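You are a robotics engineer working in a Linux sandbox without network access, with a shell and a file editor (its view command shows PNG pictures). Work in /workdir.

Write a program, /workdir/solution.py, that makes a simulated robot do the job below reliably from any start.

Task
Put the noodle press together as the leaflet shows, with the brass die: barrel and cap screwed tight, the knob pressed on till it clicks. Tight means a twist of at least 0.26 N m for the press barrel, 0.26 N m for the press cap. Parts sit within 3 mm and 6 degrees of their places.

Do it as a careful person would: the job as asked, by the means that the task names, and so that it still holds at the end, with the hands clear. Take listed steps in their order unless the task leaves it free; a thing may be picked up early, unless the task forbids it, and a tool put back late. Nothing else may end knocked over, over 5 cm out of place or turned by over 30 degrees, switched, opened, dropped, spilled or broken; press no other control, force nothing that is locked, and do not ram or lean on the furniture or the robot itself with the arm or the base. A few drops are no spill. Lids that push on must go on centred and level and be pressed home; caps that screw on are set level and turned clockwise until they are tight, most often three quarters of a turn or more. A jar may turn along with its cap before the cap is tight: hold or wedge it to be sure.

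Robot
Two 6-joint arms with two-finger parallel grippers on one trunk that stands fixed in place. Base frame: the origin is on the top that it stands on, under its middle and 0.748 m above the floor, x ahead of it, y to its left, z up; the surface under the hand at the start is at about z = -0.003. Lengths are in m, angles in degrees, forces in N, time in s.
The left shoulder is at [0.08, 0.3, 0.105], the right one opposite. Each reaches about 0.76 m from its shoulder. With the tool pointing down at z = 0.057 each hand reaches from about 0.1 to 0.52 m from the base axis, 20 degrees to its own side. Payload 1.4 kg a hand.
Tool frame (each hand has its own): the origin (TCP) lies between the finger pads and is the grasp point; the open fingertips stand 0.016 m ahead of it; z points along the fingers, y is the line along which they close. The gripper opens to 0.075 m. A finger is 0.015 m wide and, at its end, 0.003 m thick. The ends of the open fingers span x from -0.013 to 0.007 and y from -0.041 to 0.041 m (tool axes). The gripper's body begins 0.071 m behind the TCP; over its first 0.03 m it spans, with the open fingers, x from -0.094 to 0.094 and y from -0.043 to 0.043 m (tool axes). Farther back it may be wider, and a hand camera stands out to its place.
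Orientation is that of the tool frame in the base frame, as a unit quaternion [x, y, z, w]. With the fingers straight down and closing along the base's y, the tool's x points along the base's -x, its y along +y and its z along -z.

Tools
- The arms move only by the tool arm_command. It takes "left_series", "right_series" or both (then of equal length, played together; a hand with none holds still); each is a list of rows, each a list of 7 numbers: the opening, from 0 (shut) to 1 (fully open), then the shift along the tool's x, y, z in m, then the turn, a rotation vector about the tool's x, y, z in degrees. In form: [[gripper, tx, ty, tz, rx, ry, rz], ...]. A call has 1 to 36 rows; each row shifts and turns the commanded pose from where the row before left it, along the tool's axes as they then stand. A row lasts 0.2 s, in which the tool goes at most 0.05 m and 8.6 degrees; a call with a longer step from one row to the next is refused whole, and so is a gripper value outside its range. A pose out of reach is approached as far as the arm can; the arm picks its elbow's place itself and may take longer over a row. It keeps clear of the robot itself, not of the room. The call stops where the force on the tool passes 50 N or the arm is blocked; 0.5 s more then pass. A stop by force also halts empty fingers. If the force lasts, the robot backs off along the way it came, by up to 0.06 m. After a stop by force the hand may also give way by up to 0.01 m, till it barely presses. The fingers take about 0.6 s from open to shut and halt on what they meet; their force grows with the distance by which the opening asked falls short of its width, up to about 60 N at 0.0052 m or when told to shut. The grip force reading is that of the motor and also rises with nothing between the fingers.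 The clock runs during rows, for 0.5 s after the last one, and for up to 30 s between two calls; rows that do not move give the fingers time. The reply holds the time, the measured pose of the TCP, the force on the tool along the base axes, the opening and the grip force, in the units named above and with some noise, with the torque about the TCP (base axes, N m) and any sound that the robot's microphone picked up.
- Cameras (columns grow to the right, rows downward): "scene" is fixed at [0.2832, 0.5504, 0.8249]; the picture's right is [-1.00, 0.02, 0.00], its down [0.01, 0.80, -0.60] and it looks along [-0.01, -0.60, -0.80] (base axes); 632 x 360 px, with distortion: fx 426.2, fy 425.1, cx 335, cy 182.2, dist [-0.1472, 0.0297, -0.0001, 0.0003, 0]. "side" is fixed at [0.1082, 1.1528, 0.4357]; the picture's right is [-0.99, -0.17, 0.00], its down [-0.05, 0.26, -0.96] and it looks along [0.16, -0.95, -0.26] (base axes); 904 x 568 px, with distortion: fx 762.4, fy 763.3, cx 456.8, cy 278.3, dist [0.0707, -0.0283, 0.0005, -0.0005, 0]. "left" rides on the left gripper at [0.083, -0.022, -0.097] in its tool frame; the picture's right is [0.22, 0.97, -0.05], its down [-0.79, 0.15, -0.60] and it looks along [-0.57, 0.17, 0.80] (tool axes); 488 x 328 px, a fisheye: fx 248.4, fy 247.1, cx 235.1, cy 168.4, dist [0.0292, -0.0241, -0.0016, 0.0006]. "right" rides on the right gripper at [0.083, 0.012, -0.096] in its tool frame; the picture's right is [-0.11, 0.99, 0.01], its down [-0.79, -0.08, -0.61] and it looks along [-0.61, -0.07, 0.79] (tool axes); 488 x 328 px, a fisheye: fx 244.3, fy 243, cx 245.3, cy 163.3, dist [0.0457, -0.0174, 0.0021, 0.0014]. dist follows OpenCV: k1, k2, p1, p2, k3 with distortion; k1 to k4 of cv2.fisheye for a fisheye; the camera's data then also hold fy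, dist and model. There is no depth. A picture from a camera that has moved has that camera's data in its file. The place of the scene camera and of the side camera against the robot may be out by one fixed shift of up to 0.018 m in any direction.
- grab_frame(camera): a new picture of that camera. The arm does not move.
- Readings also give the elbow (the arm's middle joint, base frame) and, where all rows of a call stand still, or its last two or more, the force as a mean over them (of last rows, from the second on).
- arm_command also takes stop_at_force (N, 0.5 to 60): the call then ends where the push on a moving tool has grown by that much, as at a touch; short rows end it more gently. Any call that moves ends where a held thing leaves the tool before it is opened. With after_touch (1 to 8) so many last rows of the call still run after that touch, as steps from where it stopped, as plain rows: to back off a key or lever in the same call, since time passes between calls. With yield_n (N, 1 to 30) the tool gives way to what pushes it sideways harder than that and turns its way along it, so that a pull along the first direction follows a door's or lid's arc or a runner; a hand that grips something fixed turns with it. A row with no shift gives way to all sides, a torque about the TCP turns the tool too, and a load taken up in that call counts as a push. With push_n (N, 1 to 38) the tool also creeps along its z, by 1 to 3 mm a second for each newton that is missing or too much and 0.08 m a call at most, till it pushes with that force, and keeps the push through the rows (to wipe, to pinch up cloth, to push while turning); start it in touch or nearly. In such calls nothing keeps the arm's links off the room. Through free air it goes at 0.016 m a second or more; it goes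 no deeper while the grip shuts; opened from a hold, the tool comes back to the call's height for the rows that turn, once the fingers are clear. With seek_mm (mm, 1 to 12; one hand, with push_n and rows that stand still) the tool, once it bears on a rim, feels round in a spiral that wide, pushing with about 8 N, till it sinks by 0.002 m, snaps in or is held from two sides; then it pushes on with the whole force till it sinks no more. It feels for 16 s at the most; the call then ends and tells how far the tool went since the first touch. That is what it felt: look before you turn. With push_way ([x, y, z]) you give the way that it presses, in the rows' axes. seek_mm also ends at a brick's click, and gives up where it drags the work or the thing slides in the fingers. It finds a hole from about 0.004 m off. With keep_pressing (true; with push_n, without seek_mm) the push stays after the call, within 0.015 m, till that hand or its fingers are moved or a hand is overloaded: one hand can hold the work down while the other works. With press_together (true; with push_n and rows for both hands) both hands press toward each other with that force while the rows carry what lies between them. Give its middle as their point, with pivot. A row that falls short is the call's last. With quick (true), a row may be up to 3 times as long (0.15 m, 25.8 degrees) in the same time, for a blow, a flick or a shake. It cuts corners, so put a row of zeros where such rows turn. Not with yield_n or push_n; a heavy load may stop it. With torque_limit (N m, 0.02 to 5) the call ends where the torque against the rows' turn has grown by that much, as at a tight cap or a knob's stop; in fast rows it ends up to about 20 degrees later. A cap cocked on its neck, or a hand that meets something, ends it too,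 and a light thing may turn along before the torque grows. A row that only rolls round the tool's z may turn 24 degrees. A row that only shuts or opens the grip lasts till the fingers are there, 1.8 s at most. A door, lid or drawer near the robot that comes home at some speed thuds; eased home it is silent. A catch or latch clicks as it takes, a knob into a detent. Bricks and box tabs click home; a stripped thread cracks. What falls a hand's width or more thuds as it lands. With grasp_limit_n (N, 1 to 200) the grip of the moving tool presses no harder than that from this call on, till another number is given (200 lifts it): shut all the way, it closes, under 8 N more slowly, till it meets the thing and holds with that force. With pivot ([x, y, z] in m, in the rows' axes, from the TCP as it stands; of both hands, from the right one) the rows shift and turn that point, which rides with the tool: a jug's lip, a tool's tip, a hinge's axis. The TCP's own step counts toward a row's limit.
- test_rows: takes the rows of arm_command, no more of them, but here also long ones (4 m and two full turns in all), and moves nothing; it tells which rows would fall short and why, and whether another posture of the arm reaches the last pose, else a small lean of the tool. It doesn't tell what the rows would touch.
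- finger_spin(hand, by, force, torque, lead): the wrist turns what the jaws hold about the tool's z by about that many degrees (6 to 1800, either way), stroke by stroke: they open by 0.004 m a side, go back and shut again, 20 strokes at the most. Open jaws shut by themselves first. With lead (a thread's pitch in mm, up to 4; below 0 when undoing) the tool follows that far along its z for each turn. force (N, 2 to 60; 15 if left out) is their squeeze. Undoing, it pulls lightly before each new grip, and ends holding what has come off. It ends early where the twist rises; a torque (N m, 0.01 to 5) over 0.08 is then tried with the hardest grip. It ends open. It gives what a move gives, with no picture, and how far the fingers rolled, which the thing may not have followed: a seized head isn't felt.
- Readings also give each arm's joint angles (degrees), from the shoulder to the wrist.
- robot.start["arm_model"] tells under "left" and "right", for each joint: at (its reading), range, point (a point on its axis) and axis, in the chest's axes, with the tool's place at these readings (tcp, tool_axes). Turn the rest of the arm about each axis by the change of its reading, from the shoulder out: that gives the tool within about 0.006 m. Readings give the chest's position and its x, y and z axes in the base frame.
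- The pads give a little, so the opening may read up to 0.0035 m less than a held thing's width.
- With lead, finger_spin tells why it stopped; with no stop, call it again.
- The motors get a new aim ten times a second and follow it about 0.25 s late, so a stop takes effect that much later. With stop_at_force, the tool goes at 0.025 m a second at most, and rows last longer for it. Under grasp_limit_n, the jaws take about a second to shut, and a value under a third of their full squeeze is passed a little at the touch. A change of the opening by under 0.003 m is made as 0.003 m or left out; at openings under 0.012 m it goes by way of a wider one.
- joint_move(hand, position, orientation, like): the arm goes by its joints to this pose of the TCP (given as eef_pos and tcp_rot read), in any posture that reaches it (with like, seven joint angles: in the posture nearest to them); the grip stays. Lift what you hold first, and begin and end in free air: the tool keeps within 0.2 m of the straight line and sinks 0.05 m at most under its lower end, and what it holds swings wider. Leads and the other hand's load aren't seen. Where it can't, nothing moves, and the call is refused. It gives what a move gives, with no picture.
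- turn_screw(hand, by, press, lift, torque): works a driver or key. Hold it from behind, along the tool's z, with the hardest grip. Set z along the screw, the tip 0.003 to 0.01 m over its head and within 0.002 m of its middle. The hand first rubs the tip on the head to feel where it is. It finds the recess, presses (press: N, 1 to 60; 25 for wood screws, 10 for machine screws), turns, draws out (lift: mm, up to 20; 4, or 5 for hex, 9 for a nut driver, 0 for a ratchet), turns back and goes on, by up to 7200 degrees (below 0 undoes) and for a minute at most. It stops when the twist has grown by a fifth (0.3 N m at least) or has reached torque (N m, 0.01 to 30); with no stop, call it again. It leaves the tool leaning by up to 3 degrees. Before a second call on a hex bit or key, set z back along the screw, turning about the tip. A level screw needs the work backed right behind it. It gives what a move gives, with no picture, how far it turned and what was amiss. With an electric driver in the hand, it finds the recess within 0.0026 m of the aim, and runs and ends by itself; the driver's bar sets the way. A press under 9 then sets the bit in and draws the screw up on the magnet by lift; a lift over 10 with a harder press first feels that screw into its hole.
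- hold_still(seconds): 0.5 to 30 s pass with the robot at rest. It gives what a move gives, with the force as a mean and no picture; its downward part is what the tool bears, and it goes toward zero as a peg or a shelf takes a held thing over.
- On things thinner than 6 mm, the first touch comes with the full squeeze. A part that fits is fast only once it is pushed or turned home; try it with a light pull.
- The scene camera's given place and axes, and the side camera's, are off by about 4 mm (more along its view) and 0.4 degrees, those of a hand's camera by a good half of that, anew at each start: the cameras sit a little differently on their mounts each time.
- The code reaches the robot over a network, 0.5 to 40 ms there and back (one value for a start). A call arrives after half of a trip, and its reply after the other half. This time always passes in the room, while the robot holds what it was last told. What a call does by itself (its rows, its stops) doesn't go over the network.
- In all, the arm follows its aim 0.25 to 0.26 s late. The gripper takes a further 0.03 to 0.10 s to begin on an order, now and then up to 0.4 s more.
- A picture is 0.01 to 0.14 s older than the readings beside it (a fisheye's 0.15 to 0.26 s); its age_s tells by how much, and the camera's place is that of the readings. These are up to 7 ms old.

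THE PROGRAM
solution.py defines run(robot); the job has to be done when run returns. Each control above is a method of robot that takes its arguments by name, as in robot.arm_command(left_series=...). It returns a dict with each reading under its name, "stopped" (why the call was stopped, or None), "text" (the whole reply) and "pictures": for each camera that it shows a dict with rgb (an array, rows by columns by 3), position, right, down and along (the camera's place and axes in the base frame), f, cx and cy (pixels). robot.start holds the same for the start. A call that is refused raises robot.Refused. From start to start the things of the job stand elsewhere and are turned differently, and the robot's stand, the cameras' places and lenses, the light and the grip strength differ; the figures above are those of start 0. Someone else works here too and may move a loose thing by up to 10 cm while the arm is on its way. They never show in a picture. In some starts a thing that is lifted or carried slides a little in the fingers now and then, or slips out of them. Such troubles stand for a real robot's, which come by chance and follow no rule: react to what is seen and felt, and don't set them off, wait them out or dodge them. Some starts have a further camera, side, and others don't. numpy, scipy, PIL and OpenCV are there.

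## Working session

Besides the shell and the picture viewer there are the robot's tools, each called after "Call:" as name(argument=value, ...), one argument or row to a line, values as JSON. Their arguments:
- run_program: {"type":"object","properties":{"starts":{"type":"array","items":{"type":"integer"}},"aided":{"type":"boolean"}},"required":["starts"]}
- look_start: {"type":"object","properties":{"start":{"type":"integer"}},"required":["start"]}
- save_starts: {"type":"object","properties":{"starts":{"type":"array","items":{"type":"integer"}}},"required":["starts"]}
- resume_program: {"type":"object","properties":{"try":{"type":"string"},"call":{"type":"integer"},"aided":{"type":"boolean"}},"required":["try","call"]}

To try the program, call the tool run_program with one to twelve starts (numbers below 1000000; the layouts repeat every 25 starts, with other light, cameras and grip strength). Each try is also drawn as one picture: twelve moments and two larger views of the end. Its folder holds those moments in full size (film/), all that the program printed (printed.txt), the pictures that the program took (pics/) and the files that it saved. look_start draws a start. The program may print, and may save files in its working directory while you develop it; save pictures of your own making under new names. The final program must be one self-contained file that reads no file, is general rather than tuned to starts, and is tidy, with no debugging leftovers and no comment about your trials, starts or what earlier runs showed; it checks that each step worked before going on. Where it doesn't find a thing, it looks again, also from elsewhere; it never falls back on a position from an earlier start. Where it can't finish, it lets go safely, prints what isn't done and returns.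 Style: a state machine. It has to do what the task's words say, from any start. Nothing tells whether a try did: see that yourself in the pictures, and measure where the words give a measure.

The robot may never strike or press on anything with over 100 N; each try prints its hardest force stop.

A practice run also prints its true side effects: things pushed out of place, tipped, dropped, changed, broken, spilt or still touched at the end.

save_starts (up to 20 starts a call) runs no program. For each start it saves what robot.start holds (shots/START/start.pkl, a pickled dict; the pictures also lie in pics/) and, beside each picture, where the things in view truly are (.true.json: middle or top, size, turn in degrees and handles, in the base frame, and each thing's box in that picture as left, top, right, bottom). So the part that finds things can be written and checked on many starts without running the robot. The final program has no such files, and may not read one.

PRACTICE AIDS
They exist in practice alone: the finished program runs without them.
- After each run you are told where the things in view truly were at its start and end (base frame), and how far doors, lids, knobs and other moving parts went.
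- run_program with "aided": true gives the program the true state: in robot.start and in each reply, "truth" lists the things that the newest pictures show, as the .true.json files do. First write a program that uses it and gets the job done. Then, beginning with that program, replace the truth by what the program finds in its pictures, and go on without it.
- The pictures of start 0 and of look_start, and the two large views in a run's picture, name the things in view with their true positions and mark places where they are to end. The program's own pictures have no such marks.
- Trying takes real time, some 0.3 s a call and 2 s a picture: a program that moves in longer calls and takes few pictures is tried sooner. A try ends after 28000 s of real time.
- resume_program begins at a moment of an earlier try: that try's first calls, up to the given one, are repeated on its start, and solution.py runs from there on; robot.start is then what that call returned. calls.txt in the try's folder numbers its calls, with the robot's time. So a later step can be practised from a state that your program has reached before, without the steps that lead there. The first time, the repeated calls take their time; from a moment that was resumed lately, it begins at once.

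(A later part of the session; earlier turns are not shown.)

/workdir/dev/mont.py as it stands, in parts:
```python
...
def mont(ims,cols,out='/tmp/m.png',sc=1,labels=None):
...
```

Call:
run_program(
  starts=[300,303,304,305,311,312,316,321,322,323],
)

```text
start 300: the program ran to its end; ended at 1133 s after 913 calls; force stops 0; side effects: none; picture: runs/029_start300/film.png
truly, at the start (base frame, m): press stand middle [0.387, 0.027, 0.044], turned -3.0 degrees; brass die middle [0.268, 0.261, 0.005], turned -5.0 degrees; press piston middle [0.384, -0.203, 0.064], turned 63.0 degrees; press barrel middle [0.404, 0.291, 0.046], turned -70.0 degrees; press cap middle [0.218, -0.188, 0.011], turned 75.0 degrees; wooden knob middle [0.287, -0.322, 0.02], turned 139.0 degrees; blue tray middle [0.361, 0.317, 0.003], turned -95.0 degrees; blue tray middle [0.327, -0.284, 0.003], turned -92.0 degrees; star die middle [0.294, 0.363, 0.005], turned 175.0 degrees; noodle press leaflet middle [0.64, 0.081, 0.13], turned -96.0 degrees
truly, at the end (base frame, m): press stand middle [0.386, 0.027, 0.044], turned -3.0 degrees; brass die middle [0.386, 0.027, 0.091], turned -64.0 degrees; press piston middle [0.387, 0.028, 0.157], turned 91.0 degrees; press barrel middle [0.386, 0.027, 0.127], turned -176.0 degrees; press cap middle [0.386, 0.027, 0.172], turned 58.0 degrees; wooden knob middle [0.387, 0.028, 0.225], turned -138.0 degrees; star die middle [0.294, 0.363, 0.005], turned 175.0 degrees; blue tray middle [0.327, -0.284, 0.003], turned -92.0 degrees; blue tray middle [0.361, 0.317, 0.003], turned -95.0 degrees
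The press is together.

start 303: the program ran to its end; ended at 1116 s after 951 calls; force stops 0; side effects: none; picture: runs/029_start303/film.png
truly, at the start (base frame, m): press stand middle [0.364, 0.054, 0.048], turned -44.0 degrees; brass die middle [0.253, 0.327, 0.006], turned 132.0 degrees; press piston middle [0.371, -0.205, 0.069], turned 10.0 degrees; press barrel middle [0.387, 0.372, 0.05], turned -115.0 degrees; press cap middle [0.208, -0.157, 0.013], turned 145.0 degrees; wooden knob middle [0.232, -0.274, 0.022], turned -125.0 degrees; blue tray middle [0.307, -0.249, 0.004], turned -89.0 degrees; blue tray middle [0.34, 0.405, 0.004], turned -101.0 degrees; star die middle [0.279, 0.458, 0.006], turned 169.0 degrees; noodle press leaflet middle [0.638, 0.023, 0.131], turned -92.0 degrees
truly, at the end (base frame, m): press stand middle [0.365, 0.051, 0.048], turned -45.0 degrees; brass die middle [0.364, 0.051, 0.097], turned 58.0 degrees; press piston middle [0.364, 0.051, 0.167], turned 41.0 degrees; press barrel middle [0.365, 0.051, 0.135], turned -74.0 degrees; press cap middle [0.365, 0.051, 0.184], turned -101.0 degrees; wooden knob middle [0.364, 0.051, 0.239], turned -32.0 degrees; star die middle [0.279, 0.458, 0.006], turned 169.0 degrees; blue tray middle [0.34, 0.405, 0.004], turned -101.0 degrees; blue tray middle [0.307, -0.249, 0.004], turned -89.0 degrees
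The press is together.

start 304: the program ran to its end; ended at 1204 s after 991 calls; force stops 0; side effects: none; picture: runs/029_start304/film.png
truly, at the start (base frame, m): press stand middle [0.394, 0.096, 0.041], turned 3.0 degrees; brass die middle [0.223, 0.334, 0.001], turned -108.0 degrees; press piston middle [0.433, -0.076, 0.061], turned -137.0 degrees; press barrel middle [0.328, 0.389, 0.043], turned 3.0 degrees; press cap middle [0.302, -0.085, 0.007], turned 107.0 degrees; wooden knob middle [0.346, -0.252, 0.016], turned -94.0 degrees; blue tray middle [0.389, -0.161, -0.001], turned -80.0 degrees; blue tray middle [0.277, 0.436, -0.001], turned -82.0 degrees; noodle press leaflet middle [0.605, 0.176, 0.125], turned -80.0 degrees; star die middle [0.202, 0.465, 0.001], turned -172.0 degrees
truly, at the end (base frame, m): press stand middle [0.396, 0.092, 0.041], turned -1.0 degrees; brass die middle [0.395, 0.092, 0.089], turned -93.0 degrees; press piston middle [0.396, 0.093, 0.157], turned -129.0 degrees; press barrel middle [0.396, 0.092, 0.126], turned -26.0 degrees; press cap middle [0.396, 0.092, 0.172], turned 150.0 degrees; wooden knob middle [0.396, 0.093, 0.226], turned -95.0 degrees; star die middle [0.202, 0.465, 0.001], turned -172.0 degrees; blue tray middle [0.277, 0.436, -0.001], turned -82.0 degrees; blue tray middle [0.39, -0.161, -0.001], turned -80.0 degrees
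INSERT: the left hand cannot reach its goal
The press is together.

start 305: the program ran to its end; ended at 1201 s after 1006 calls; force stops 0; side effects: none; picture: runs/029_start305/film.png
truly, at the start (base frame, m): press stand middle [0.411, 0.09, 0.044], turned 85.0 degrees; brass die middle [0.25, 0.311, 0.005], turned -169.0 degrees; press piston middle [0.36, -0.181, 0.064], turned -137.0 degrees; press barrel middle [0.367, 0.359, 0.046], turned 6.0 degrees; press cap middle [0.202, -0.157, 0.011], turned 67.0 degrees; wooden knob middle [0.303, -0.297, 0.02], turned 46.0 degrees; blue tray middle [0.313, -0.225, 0.003], turned -93.0 degrees; blue tray middle [0.324, 0.38, 0.003], turned -91.0 degrees; star die middle [0.255, 0.422, 0.005], turned 179.0 degrees; noodle press leaflet middle [0.637, 0.05, 0.13], turned -94.0 degrees
truly, at the end (base frame, m): press stand middle [0.411, 0.09, 0.044], turned 85.0 degrees; brass die middle [0.412, 0.089, 0.09], turned 124.0 degrees; press piston middle [0.412, 0.089, 0.156], turned -101.0 degrees; press barrel middle [0.411, 0.09, 0.126], turned -61.0 degrees; press cap middle [0.411, 0.09, 0.172], turned 38.0 degrees; wooden knob middle [0.412, 0.089, 0.224], turned 101.0 degrees; star die middle [0.255, 0.422, 0.005], turned 179.0 degrees; blue tray middle [0.324, 0.38, 0.003], turned -91.0 degrees; blue tray middle [0.313, -0.225, 0.003], turned -93.0 degrees
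The press is together.

start 311: the program ran to its end; ended at 1030 s after 865 calls; force stops 0; side effects: none; picture: runs/029_start311/film.png
truly, at the start (base frame, m): press stand middle [0.344, 0.086, 0.041], turned 159.0 degrees; brass die middle [0.245, 0.308, 0.0], turned -123.0 degrees; press piston middle [0.402, -0.126, 0.061], turned -40.0 degrees; press barrel middle [0.364, 0.31, 0.043], turned 21.0 degrees; press cap middle [0.299, -0.182, 0.006], turned 150.0 degrees; wooden knob middle [0.301, -0.284, 0.015], turned 25.0 degrees; blue tray middle [0.311, 0.365, -0.002], turned -85.0 degrees; blue tray middle [0.332, -0.198, -0.002], turned -88.0 degrees; star die middle [0.238, 0.399, 0.0], turned -175.0 degrees; noodle press leaflet middle [0.602, 0.091, 0.124], turned -90.0 degrees
truly, at the end (base frame, m): press stand middle [0.345, 0.083, 0.041], turned 157.0 degrees; brass die middle [0.345, 0.084, 0.088], turned 166.0 degrees; press piston middle [0.345, 0.084, 0.157], turned -12.0 degrees; press barrel middle [0.345, 0.083, 0.126], turned 122.0 degrees; press cap middle [0.345, 0.083, 0.173], turned -87.0 degrees; wooden knob middle [0.345, 0.084, 0.228], turned 107.0 degrees; star die middle [0.238, 0.4, 0.0], turned -175.0 degrees; blue tray middle [0.311, 0.366, -0.002], turned -86.0 degrees; blue tray middle [0.332, -0.198, -0.002], turned -88.0 degrees
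The press is together.

start 312: the program ran to its end; ended at 434 s after 286 calls; force stops 0; side effects: none; picture: runs/029_start312/film.png
truly, at the start (base frame, m): press stand middle [0.458, 0.22, 0.042], turned 78.0 degrees; brass die middle [0.388, 0.551, 0.002], turned -94.0 degrees; press piston middle [0.409, -0.029, 0.062], turned 103.0 degrees; press barrel middle [0.514, 0.543, 0.044], turned 136.0 degrees; press cap middle [0.334, 0.055, 0.008], turned -13.0 degrees; wooden knob middle [0.239, -0.029, 0.017], turned -74.0 degrees; star die middle [0.403, 0.633, 0.002], turned 167.0 degrees; blue tray middle [0.331, -0.053, 0.0], turned -102.0 degrees; blue tray middle [0.462, 0.578, 0.0], turned -103.0 degrees
truly, at the end (base frame, m): press stand middle [0.458, 0.22, 0.042], turned 78.0 degrees; brass die middle [0.458, 0.22, 0.09], turned -142.0 degrees; press piston middle [0.409, -0.029, 0.062], turned 103.0 degrees; press barrel middle [0.588, 0.574, 0.028], turned 115.0 degrees; press cap middle [0.334, 0.055, 0.008], turned -13.0 degrees; wooden knob middle [0.239, -0.029, 0.017], turned -74.0 degrees; star die middle [0.403, 0.633, 0.002], turned 167.0 degrees; blue tray middle [0.463, 0.578, 0.0], turned -103.0 degrees
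TAKE: the barrel has slipped out of the fingers
SEARCH: the barrel is nowhere to be seen
SEARCH: the barrel is nowhere to be seen
Not done: barrel, piston, cap, knob.

start 316: the program ran to its end; ended at 1210 s after 968 calls; force stops 0; side effects: none; picture: runs/029_start316/film.png
truly, at the start (base frame, m): press stand middle [0.401, 0.049, 0.049], turned -106.0 degrees; brass die middle [0.311, 0.341, 0.008], turned 103.0 degrees; press piston middle [0.383, -0.176, 0.07], turned -106.0 degrees; press barrel middle [0.435, 0.311, 0.051], turned 74.0 degrees; press cap middle [0.251, -0.149, 0.014], turned -38.0 degrees; wooden knob middle [0.201, -0.296, 0.023], turned -37.0 degrees; blue tray middle [0.389, 0.383, 0.006], turned -98.0 degrees; blue tray middle [0.316, -0.255, 0.006], turned -92.0 degrees; star die middle [0.325, 0.432, 0.008], turned 172.0 degrees; noodle press leaflet middle [0.64, 0.013, 0.132], turned -95.0 degrees
truly, at the end (base frame, m): press stand middle [0.4, 0.05, 0.049], turned -108.0 degrees; brass die middle [0.4, 0.049, 0.098], turned 39.0 degrees; press piston middle [0.399, 0.051, 0.168], turned -84.0 degrees; press barrel middle [0.4, 0.05, 0.136], turned -45.0 degrees; press cap middle [0.4, 0.05, 0.184], turned -58.0 degrees; wooden knob middle [0.399, 0.051, 0.24], turned 52.0 degrees; star die middle [0.325, 0.432, 0.008], turned 172.0 degrees; blue tray middle [0.389, 0.383, 0.006], turned -98.0 degrees; blue tray middle [0.317, -0.255, 0.006], turned -92.0 degrees
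TAKE: the knob is not where it was
The press is together.

start 321: the program ran to its end; ended at 837 s after 608 calls; force stops 0; side effects: none; picture: runs/029_start321/film.png
truly, at the start (base frame, m): press stand middle [0.404, 0.125, 0.042], turned -19.0 degrees; brass die middle [0.216, 0.317, 0.001], turned 138.0 degrees; press piston middle [0.414, -0.108, 0.062], turned -37.0 degrees; press barrel middle [0.352, 0.365, 0.044], turned 106.0 degrees; press cap middle [0.342, -0.082, 0.007], turned 104.0 degrees; wooden knob middle [0.275, -0.213, 0.016], turned -31.0 degrees; blue tray middle [0.343, -0.192, -0.001], turned -84.0 degrees; blue tray middle [0.277, 0.391, -0.001], turned -84.0 degrees; star die middle [0.203, 0.424, 0.001], turned -174.0 degrees; noodle press leaflet middle [0.631, 0.105, 0.125], turned -83.0 degrees
truly, at the end (base frame, m): press stand middle [0.404, 0.125, 0.042], turned -19.0 degrees; brass die middle [0.404, 0.125, 0.091], turned 178.0 degrees; press piston middle [0.512, -0.174, 0.008], turned -142.0 degrees; press barrel middle [0.404, 0.125, 0.129], turned -92.0 degrees; press cap middle [0.342, -0.082, 0.007], turned 104.0 degrees; wooden knob middle [0.275, -0.213, 0.016], turned -31.0 degrees; star die middle [0.203, 0.424, 0.001], turned -174.0 degrees; blue tray middle [0.277, 0.391, -0.001], turned -84.0 degrees; blue tray middle [0.343, -0.192, -0.001], turned -84.0 degrees
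CARRY: the piston has slipped out of the fingers
SEARCH: the piston is nowhere to be seen
SEARCH: the piston is nowhere to be seen
Not done: piston, cap, knob.

start 322: the program ran to its end; ended at 1058 s after 868 calls; force stops 0; side effects: none; picture: runs/029_start322/film.png
truly, at the start (base frame, m): press stand middle [0.411, 0.095, 0.043], turned 37.0 degrees; brass die middle [0.3, 0.372, 0.001], turned 176.0 degrees; press piston middle [0.412, -0.127, 0.063], turned 116.0 degrees; press barrel middle [0.425, 0.368, 0.045], turned 50.0 degrees; press cap middle [0.276, -0.134, 0.008], turned 145.0 degrees; wooden knob middle [0.287, -0.203, 0.016], turned 127.0 degrees; blue tray middle [0.331, -0.193, -0.001], turned -93.0 degrees; blue tray middle [0.361, 0.425, -0.001], turned -90.0 degrees; star die middle [0.291, 0.464, 0.001], turned -180.0 degrees; noodle press leaflet middle [0.655, 0.101, 0.126], turned -96.0 degrees
truly, at the end (base frame, m): press stand middle [0.412, 0.092, 0.043], turned 37.0 degrees; brass die middle [0.412, 0.092, 0.091], turned 172.0 degrees; press piston middle [0.412, 0.092, 0.161], turned 153.0 degrees; press barrel middle [0.412, 0.092, 0.129], turned 131.0 degrees; press cap middle [0.412, 0.092, 0.177], turned -62.0 degrees; wooden knob middle [0.412, 0.092, 0.232], turned 161.0 degrees; star die middle [0.291, 0.464, 0.001], turned -180.0 degrees; blue tray middle [0.361, 0.425, -0.001], turned -90.0 degrees; blue tray middle [0.331, -0.193, -0.001], turned -93.0 degrees
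TAKE: the die is not where it was
The press is together.

start 323: the program ran to its end; ended at 986 s after 832 calls; force stops 0; side effects: none; picture: runs/029_start323/film.png
truly, at the start (base frame, m): press stand middle [0.44, 0.25, 0.043], turned 130.0 degrees; brass die middle [0.357, 0.495, 0.003], turned 67.0 degrees; press piston middle [0.398, 0.002, 0.063], turned -84.0 degrees; press barrel middle [0.503, 0.477, 0.045], turned 77.0 degrees; press cap middle [0.324, 0.039, 0.009], turned 133.0 degrees; wooden knob middle [0.19, 0.021, 0.018], turned -36.0 degrees; star die middle [0.385, 0.593, 0.003], turned 166.0 degrees; blue tray middle [0.323, -0.074, 0.001], turned -96.0 degrees; blue tray middle [0.444, 0.538, 0.001], turned -104.0 degrees
truly, at the end (base frame, m): press stand middle [0.442, 0.248, 0.043], turned 129.0 degrees; brass die middle [0.441, 0.248, 0.09], turned 26.0 degrees; press piston middle [0.441, 0.248, 0.158], turned -52.0 degrees; press barrel middle [0.442, 0.248, 0.127], turned 159.0 degrees; press cap middle [0.442, 0.248, 0.173], turned -19.0 degrees; wooden knob middle [0.441, 0.248, 0.227], turned 50.0 degrees; star die middle [0.385, 0.593, 0.003], turned 166.0 degrees; blue tray middle [0.444, 0.538, 0.001], turned -104.0 degrees
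The press is together.
```

View /workdir/runs/029_start312/film.png

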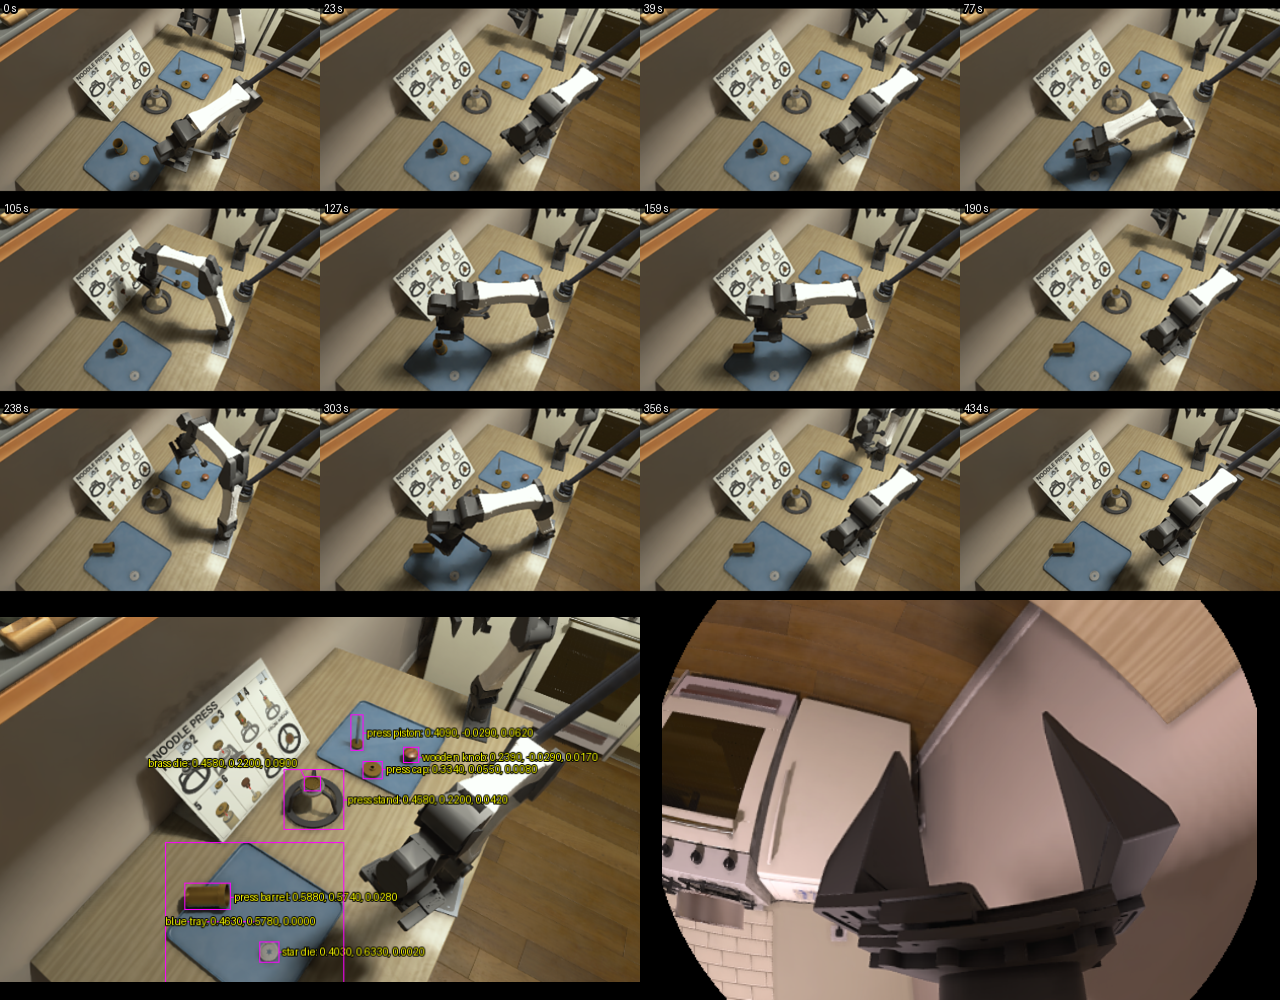

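View /workdir/runs/029_start321/film.png

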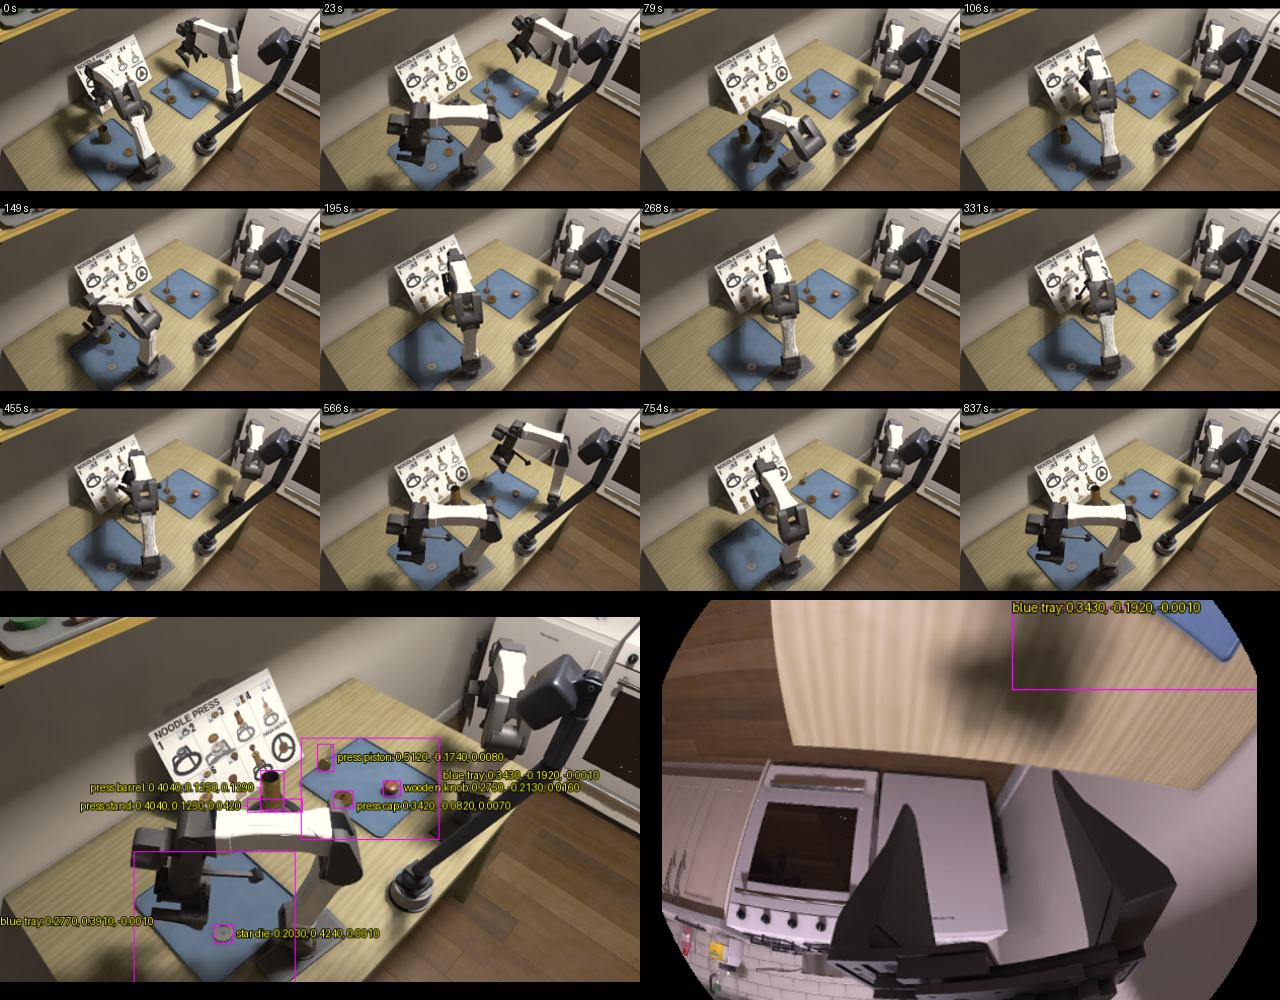

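```bash
cd /workdir && ls runs/029_start312 runs/029_start312/pics | head -80; cat dev/drop0.py dev/drops.py dev/t15.py; cat dev/off.py dev/trace.py dev/log.py
```

```text
runs/029_start312:
calls.txt
film
film.png
pics
printed.txt
solution.py

runs/029_start312/pics:
000_left.json
000_left.png
000_right.json
000_right.png
000_scene.json
000_scene.png
000_side.json
000_side.png
005_left.json
005_left.png
007_left.json
007_left.png
010_left.json
010_left.png
012_left.json
012_left.png
014_left.json
014_left.png
017_left.json
017_left.png
019_left.json
019_left.png
023_right.json
023_right.png
026_right.json
026_right.png
028_right.json
028_right.png
031_right.json
031_right.png
033_right.json
033_right.png
036_right.json
036_right.png
038_right.json
038_right.png
042_left.json
042_left.png
045_left.json
045_left.png
047_left.json
047_left.png
056_left.json
056_left.png
069_left.json
069_left.png
072_left.json
072_left.png
074_left.json
074_left.png
077_left.json
077_left.png
085_left.json
085_left.png
102_left.json
102_left.png
105_left.json
105_left.png
107_left.json
107_left.png
109_left.json
109_left.png
117_left.json
117_left.png
137_left.json
137_left.png
139_left.json
139_left.png
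141_left.json
141_left.png
144_left.json
RNG=None
def _carry(s):
    global RNG
    if RNG is None: RNG=np.random.default_rng(int(abs(s.world.position('stand')[0])*1e6))
    above = s.over(s.part.mouth + 0.022,guide='stand'); goal=s.planner.raised(s.hand,shifted(above, -0.07 * heading(facing(above))))
    rt=s.planner.route(s.hand,goal); path=s.hand.line(rt[0],rt[1],0.02); p=path[int(RNG.uniform(0.05,0.7)*len(path))]
    s.hand.move(rt[0],p,step=.02)
    if RNG.random()<.5:
        q=s.planner.raised(s.hand,moved(p,np.r_[0,0,0,-p[:3,1]*RNG.uniform(15,35)*DEG])); s.hand.move(q); T('   tilted')
    s.hand.grip(Hand.OPEN); s.hand.follow([s.hand.goal]*8)
    name=s.name; s.forget(name); near=np.r_[s.planner.missing[name][:2],0]; n=len(LOG)
    s.views_of(near); 
    t=[t for e in LOG[n:] for t in e['truth'] if t['name']==TN[name]]
    T('DROP',name,n,len(LOG),s.hand.side,p[:3,3].round(3).tolist(),t[-1:] )
    s.planner.missing.clear(); s.todo.pop(0)
    if t: 
        global ROBOT_POSTS
        EXTRA.append((*t[-1]['centre'][:2],.05,t[-1]['foot_top_z'][1]))
    return State.CHOOSE
EXTRA=[]
_po=Planner._posts
Planner._posts=lambda s,*a: np.vstack([_po(s,*a),*EXTRA])
Job.carry=_carry
_sv=Job.survey
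def _sv2(s):
    s.todo=['piston','cap','knob']; return _sv(s)
Job.survey=_sv2
import glob,re
def drops(g='02[78]_*'):
    for f in sorted(glob.glob('/workdir/runs/'+g+'/trace.txt')):
        tl=False
        for l in open(f):
            if 'tilted' in l: tl=True
            m=re.match(r'DROP (\w+) (\d+) (\d+) (\w+) (\[.*?\]) (.*)',l)
            if m:
                t=eval(m[6]); yield dict(run=f.split('/')[-2],name=m[1],a=int(m[2]),b=int(m[3]),p=eval(m[5]),t=t[0] if t else None,tilted=tl); tl=False
if __name__=='__main__':
    for d in sorted(drops(),key=lambda d:(d['name'],d['tilted'])):
        t=d['t']; print(d['run'],d['name'],d['tilted'],d['p'],t and (t['centre'],t['tilt'],t['foot_top_z']))
from off import *
from drops import drops
import os
from multiprocessing import Pool
cv2.setNumThreads(1)
def work(d):
    t=d['t']; name=d['name']
    L=load(d['run']); W=world_at(L[d['b']-1]); views=[mkview(e,W) for e in L[d['a']:d['b']]]
    t0=time.time()
    seen={tilt:sorted([(s,p,i) for i,v in enumerate(views) for s,p in sightings(W,v,name,tilt,True)],key=lambda x:-x[0])[:5] for tilt in [0,*SHAPES[name].falls]}
    return d,seen,time.time()-t0
if __name__=='__main__':
    D=[d for d in drops() if d['t']]+[dict(run='026_start206',name='die',a=19,b=22,t=dict(centre=[.155,.326,.001],tilt=180))]
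    with Pool(os.cpu_count()) as p: R=p.map(work,D,1)
    pickle.dump(R,open('/tmp/seen.pkl','wb'))
    for d,seen,dt in sorted(R,key=lambda r:(r[0]['name'],r[0]['t']['tilt'])):
        c=np.array(d['t']['centre'][:2]); sh=SHAPES[d['name']]
        print(d['run'],d['name'],d['t']['tilt'],'%.0fs'%dt,' | '.join('%.0f: '%(k/DEG)+' '.join('%.2f@%.0f'%(s,1e3*norm(transform(p,UP*sh.height/2)[:2]-c)) for s,p,i in v[:3]) for k,v in seen.items()))
"""offline harness: execs the src parts"""
import glob, pickle, time, sys
exec(compile(''.join(open(f).read() for f in sorted(glob.glob('/workdir/src/p*.py'))), 'src', 'exec'))
from mont import mont
np.set_printoptions(suppress=True, precision=2, linewidth=170)
def load(p): return pickle.load(open(p if p.endswith('pkl') else glob.glob('/workdir/runs/'+p+'/log.pkl')[0],'rb'))
def mkview(e, W):
    v=View(e['pic'], e['side'], Posture(**e['posture']), W.mount(e['side']), e['gap']); v.picture=e['pic']; return v
def world_at(e):
    W=World(e['mounts']); W.things={k:Thing(*t) for k,t in e['things'].items()}; W.mean=e['mean'].copy(); W.spread=e['spread'].copy()
    W.last_joints[e['side']]=e['posture']['joints']; return W
def draw(W, v, names=None, sc=2, crop=False, flip=True, pad=25):
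    im=cv2.resize(np.asarray(v.picture['rgb'],np.uint8),None,fx=sc,fy=sc,interpolation=cv2.INTER_CUBIC)
    allp=[]
    for n in (names if names is not None else list(W.things)):
        if n!='fingers' and (n not in W.things or W.things[n].carrier not in('table','stand',v.side)): continue
        o=W.outline(v,[n]); allp.append(o.pixels)
        for p,ou in zip(o.pixels,o.outer):
            cv2.circle(im,tuple(((p+.5)*sc*16-8).round().astype(int).tolist()),12,(0,255,0) if ou else (255,0,255),-1,cv2.LINE_AA,4)
    if crop and allp and len(np.vstack(allp)):
        P=np.vstack(allp); a=np.maximum(0,(P.min(0)-pad)*sc).astype(int); b=((P.max(0)+pad)*sc).astype(int); im=im[a[1]:b[1],a[0]:b[0]]
    return im[::-1,::-1] if flip else im
TN={'stand':'press stand','die':'brass die','barrel':'press barrel','piston':'press piston','cap':'press cap','knob':'wooden knob','star':'star die'}
def truths(L):
    T={}
    for e in L:
        for t in e['truth'] or []:
            for k,n in TN.items():
                if t['name']==n: T[k]=t
    return T
def foot(t): return np.r_[t['centre'][:2],t['foot_top_z'][0]]
class FakeRobot:
    def __init__(s,start=0): s.start=pickle.load(open(f'/workdir/shots/{start%25}/start.pkl','rb'))
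def hands_at(W,start=0):
    r=FakeRobot(start); st=r.start
    return [Hand(r,s,Arm(st['arm_model'][s],np.array(st['chest position'])),W) for s in SIDES]
TN={'stand':'press stand','die':'brass die','barrel':'press barrel','piston':'press piston','cap':'press cap','knob':'wooden knob','star':'star die'}
OUT=open('trace.txt','w')
_print=print
def T(*a): _print(*a,file=OUT); OUT.flush()
def print(*a):
    T('!!',*a)
    if not str(a[0]).startswith('check'): _print(*a)
K6=np.array([1e3,1e3,1e3,57.3,57.3,57.3])
JOB=[None]
def tr(n):
    t=[t for t in (JOB[0].robot.truth or []) if t['name']==TN[n]]
    return (t[0]['centre'][:2],t[0]['foot_top_z'],t[0]['yaw'],t[0]['tilt']) if t else None
def _wrap_state(k):
    f=getattr(Job,k)
    def g(s):
        g=s.grasp
        if k!='choose': T('==',k.upper(),s.todo[:1],s.hand.side,'call',s.robot.n,'t',getattr(s.robot,'t',0),'%s hold %.0f swing %.0f lean %.0f cost %.1f r %.2f'%(g.hand.side,g.hold*1e3,wrapped(g.toward-g.hand.bearing(s.world.position(s.name)))/DEG,g.lean/DEG,g.cost,g.hand.distance(s.world.position(s.name))) if k=='take' else '')
        if k=='set_down': _print('set down',s.name)
        n=s.todo[:1]
        r=f(s)
        if k=='check': T('   check',n[0],(s.world.value(n[0])*K6).round(1),tr(n[0]),tr('stand'))
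        return r
    setattr(Job,k,g)
SNAP={}
for _s in State:
    if hasattr(Job,_s.name.lower()): _wrap_state(_s.name.lower())
_tf=World.try_fit; FITS=[]
def _tf2(s,v,n):
    f=_tf(s,v,n); FITS.append(f); del FITS[:-4]; return f
World.try_fit=_tf2
_track=World.track
def _track2(s,v,names,*a,**k):
    FITS.clear(); b=s.pose(names[0],v.posture); r=_track(s,v,names,*a,**k); d=difference(s.pose(names[0],v.posture),b)*K6
    T(f'   pic{len(LOG)-1}',names[0],' '.join(f'{f.quality:.2f}/{f.share:.1f}/{f.merit:.0f}' for f in FITS),d.round(1),'at',(s.pose(names[0],v.posture)[:3,3]*1e3).round(1),tr(names[0]),'' if r>=.5 else 'FAILED')
    LOG[-1]['after']=s.mean.copy(); LOG[-1]['things_after']={k:(t.carrier,t.place) for k,t in s.things.items()}
    return r
World.track=_track2
def rel():
    s=JOB[0]
    if not s.todo or s.name not in s.world.things or 'stand' not in s.world.things: return None
    p=s.world.pose(s.name,s.hand.posture); return np.r_[(p[:3,3]-s.world.position('stand'))/s.world.size*1e3,p[:2,2]/DEG].round(1)
_rd=Hand._read
def _rd2(self,r):
    _rd(self,r); self.robot.t=r.get('time_s')
    if getattr(self,'tracing',None) and (self.tracing!='load' or self.load.any()): T('        .',rel(),self.force,self.moment,'lag %.1f'%((self.pose[2,3]-self.goal[2,3])*1e3))
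    if r.get('stopped'): T('   STOP',r['stopped'],'at',self.position)
    if r.get('heard'): T('   HEARD',r['heard'],self.force)
Hand._read=_rd2
_lower=Hand.lower
def _lower2(s,pose,*a,**k):
    s.tracing=bool(s.world.carried_by(s.side))
    try: r=_lower(s,pose,*a,**k)
    finally: s.tracing=False
    T('   lower',r,rel(),'miss',(difference(pose,s.pose)*K6).round(1),s.force); return r
Hand.lower=_lower2
_cu=Hand.catch_up
def _cu2(s):
    m=difference(s.goal,s.pose); T('   gomiss %.1f %.1f'%(norm(m[:3])*1e3,norm(m[3:])/DEG)); _cu(s)
Hand.catch_up=_cu2
_se=Hand.settle
def _se2(s,*a):
    t=s.trim.copy(); _se(s,*a); T('   settle',((s.trim-t)*K6).round(1),(s.trim*K6).round(1))
Hand.settle=_se2
_grip=Hand.grip
def _grip2(s,o,*a,**k):
    _grip(s,o,*a,**k)
    if o==0: T('   gap %.1f'%(s.gap*1e3),'size %.3f'%s.world.size)
Hand.grip=_grip2
_tw=Job.twist; TW=[]
def _tw2(s,a):
    t=_tw(s,a); TW.append((t,s.hand.force[2])); return t
Job.twist=_tw2
_st=Job.stroke
def _st2(s,*a,**k):
    TW.clear(); r=_st(s,*a,**k); T('   stroke h %.1f'%(s.height()*1e3),tr(s.name),' '.join('%.0f'%(t[0]*100) for t in TW),'| F',' '.join('%.0f'%t[1] for t in TW)); return r
Job.stroke=_st2
_pr=Job.press
def _pr2(s):
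    s.hand.tracing='load'
    try: return _pr(s)
    finally: s.hand.tracing=False
Job.press=_pr2
_find=find
def find(world,views,name,*a,**k):
    r=_find(world,views,name,*a,**k); T('   find',name,r,len(views),'last pic',len(LOG)-1,(world.position(name)*1e3).round(1) if r else ''); return r
def run(robot):
    j=JOB[0]=Job(Spy(robot))
    try: j.run()
    finally: dump(); import resource; T('maxrss',resource.getrusage(0).ru_maxrss//1024)

# ---- development only
import pickle, time, copy
np.set_printoptions(suppress=True, precision=2, linewidth=170)
LOG = []
_View_init = View.__init__
def _vi(self, picture, *a):
    _View_init(self, picture, *a); self.picture = picture
View.__init__ = _vi
class Spy:
    def __init__(s, robot): s.robot = robot; s.start = robot.start; s.Refused = robot.Refused; s.truth = robot.start.get('truth'); s.n = 0
    def __getattr__(s, k):
        def f(**kw):
            r = getattr(s.robot, k)(**kw); s.n += 1
            if k == 'grab_frame': s.truth = r.get('truth')
            return r
        return f
_look = Hand.look
def _lk(self):
    v = _look(self)
    LOG.append(dict(side=self.side, pic=v.picture, posture=dict(v.posture.__dict__), gap=v.gap, truth=self.robot.truth, call=self.robot.n,
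                    things={k: (t.carrier, t.place) for k, t in self.world.things.items()}, mean=self.world.mean.copy(), spread=self.world.spread.copy(), mounts=self.world.mounts))
    return v
Hand.look = _lk
def dump():
    pickle.dump(LOG, open('log.pkl', 'wb'))
```

```bash
cd /workdir && sed -n 125,175p runs/029_start312/calls.txt | cut -c1-220; ls runs/029_start312/pics/*.png | sed -n 30,60p | xargs -n1 basename | tr '\n' ' '; grep -n -i "left the\|stopp" runs/029_start321/calls.txt | cut -c1-300; ls runs/029_start321/pics/*.png | xargs -n1 basename | tail -n 100 | tr '\n' ' '
```

```text
125 174.5 s grab_frame
126 176.9 s arm_command
127 176.9 s grab_frame
128 179.5 s arm_command
129 179.5 s grab_frame
130 182.1 s arm_command
131 182.1 s grab_frame
132 184.5 s arm_command
133 184.5 s grab_frame
134 186.1 s arm_command
135 189.7 s arm_command
136 189.7 s grab_frame
137 192.5 s arm_command
138 192.5 s grab_frame
139 195.1 s arm_command
140 195.1 s grab_frame
141 197.5 s arm_command
142 197.5 s grab_frame
143 200.1 s arm_command
144 200.1 s grab_frame
145 202.7 s arm_command
146 202.7 s grab_frame
147 205.1 s arm_command
148 205.1 s grab_frame
149 211.7 s arm_command
150 211.7 s grab_frame
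151 215.1 s arm_command
152 215.1 s grab_frame
153 218.1 s arm_command
154 218.1 s grab_frame
155 220.9 s arm_command
156 220.9 s grab_frame
157 223.5 s arm_command
158 223.5 s grab_frame
159 227.3 s arm_command
160 227.3 s grab_frame
161 229.5 s arm_command
162 229.5 s grab_frame
163 231.1 s arm_command
164 234.7 s arm_command
165 234.7 s grab_frame
166 238.1 s arm_command
167 238.1 s grab_frame
168 241.1 s arm_command
169 241.1 s grab_frame
170 243.5 s arm_command
171 243.5 s grab_frame
172 246.1 s arm_command
173 246.1 s grab_frame
174 249.9 s arm_command
175 249.9 s grab_frame
107_left.png 109_left.png 117_left.png 137_left.png 139_left.png 141_left.png 144_left.png 146_left.png 148_left.png 150_left.png 153_left.png 155_left.png 157_left.png 161_right.png 163_right.png 165_right.png 167_right.png 170_right.png 172_right.png 174_right.png 177_right.png 179_right.png 181_right.png 183_right.png 186_right.png 188_right.png 190_right.png 193_left.png 196_left.png 198_left.png 200_left.png 143_left.png 163_left.png 165_left.png 190_left.png 216_left.png 241_left.png 265_left.png 290_left.png 314_left.png 339_left.png 363_left.png 387_left.png 411_left.png 431_left.png 450_left.png 452_left.png 454_left.png 456_left.png 464_left.png 475_left.png 486_right.png 488_right.png 490_right.png 492_right.png 494_right.png 496_right.png 498_right.png 500_right.png 502_right.png 504_right.png 508_left.png 510_left.png 512_left.png 514_left.png 516_left.png 518_left.png 520_left.png 522_left.png 524_left.png 526_left.png 529_left.png 531_left.png 533_left.png 535_left.png 538_right.png 541_right.png 543_right.png 545_right.png 547_right.png 549_right.png 551_right.png 554_right.png 556_right.png 558_right.png 560_right.png 562_right.png 564_right.png 566_right.png 568_right.png 570_right.png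 572_right.png 574_right.png 576_right.png 579_right.png 581_right.png 583_right.png 585_right.png 587_right.png 589_right.png 591_right.png 594_left.png 596_left.png 598_left.png 600_left.png 602_left.png 604_left.png 606_left.png 609_left.png 611_left.png 613_left.png 615_left.png 617_left.png 619_left.png 621_left.png 624_right.png 626_right.png 628_right.png 630_right.png 632_right.png 635_right.png 638_right.png 641_right.png 643_right.png 645_right.png 647_right.png 649_right.png 651_right.png 653_right.png 655_right.png 657_right.png 
```

```bash
cd /workdir && cat dev/mont.py; cd dev; python3 -c "
from mont import mont
import cv2
f=lambda r,n: cv2.imread(f'/workdir/runs/029_start{r}/pics/{n}.png')[::-1,::-1,::-1]
ims=[f(312,n) for n in ['117_left','137_left','139_left']]+[f(321,n) for n in ['486_right','494_right','496_right','498_right','500_right','502_right']]
mont(ims,3)
"; ls -la /tmp/m.png
```

```text
import sys,pickle,numpy as np,cv2
def mont(ims,cols,out='/tmp/m.png',sc=1,labels=None):
    h=max(i.shape[0] for i in ims);w=max(i.shape[1] for i in ims)
    h=int(h*sc);w=int(w*sc)
    M=np.zeros((h*((len(ims)+cols-1)//cols),w*cols,3),np.uint8)
    for k,i in enumerate(ims):
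        i=cv2.resize(np.ascontiguousarray(i),(int(i.shape[1]*sc),int(i.shape[0]*sc)),interpolation=cv2.INTER_CUBIC if sc>=1 else cv2.INTER_AREA)
        cv2.putText(i,str(labels[k] if labels else k),(3,14),0,0.5,(255,255,0),1)
        M[k//cols*h:k//cols*h+i.shape[0],k%cols*w:k%cols*w+i.shape[1]]=i
    cv2.imwrite(out,M[...,::-1])
if __name__=='__main__':
    L=pickle.load(open(sys.argv[1],'rb'))
    idx=eval(sys.argv[2]); sc=float(sys.argv[3]); cols=int(sys.argv[4])
    idx=[i for i in idx if i<len(L)]
    mont([L[i]['pic']['rgb'][::-1,::-1] for i in idx],cols,sc=sc,labels=list(idx))
-rw-r--r-- 1 agent agent 2210418 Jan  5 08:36 /tmp/m.png
```

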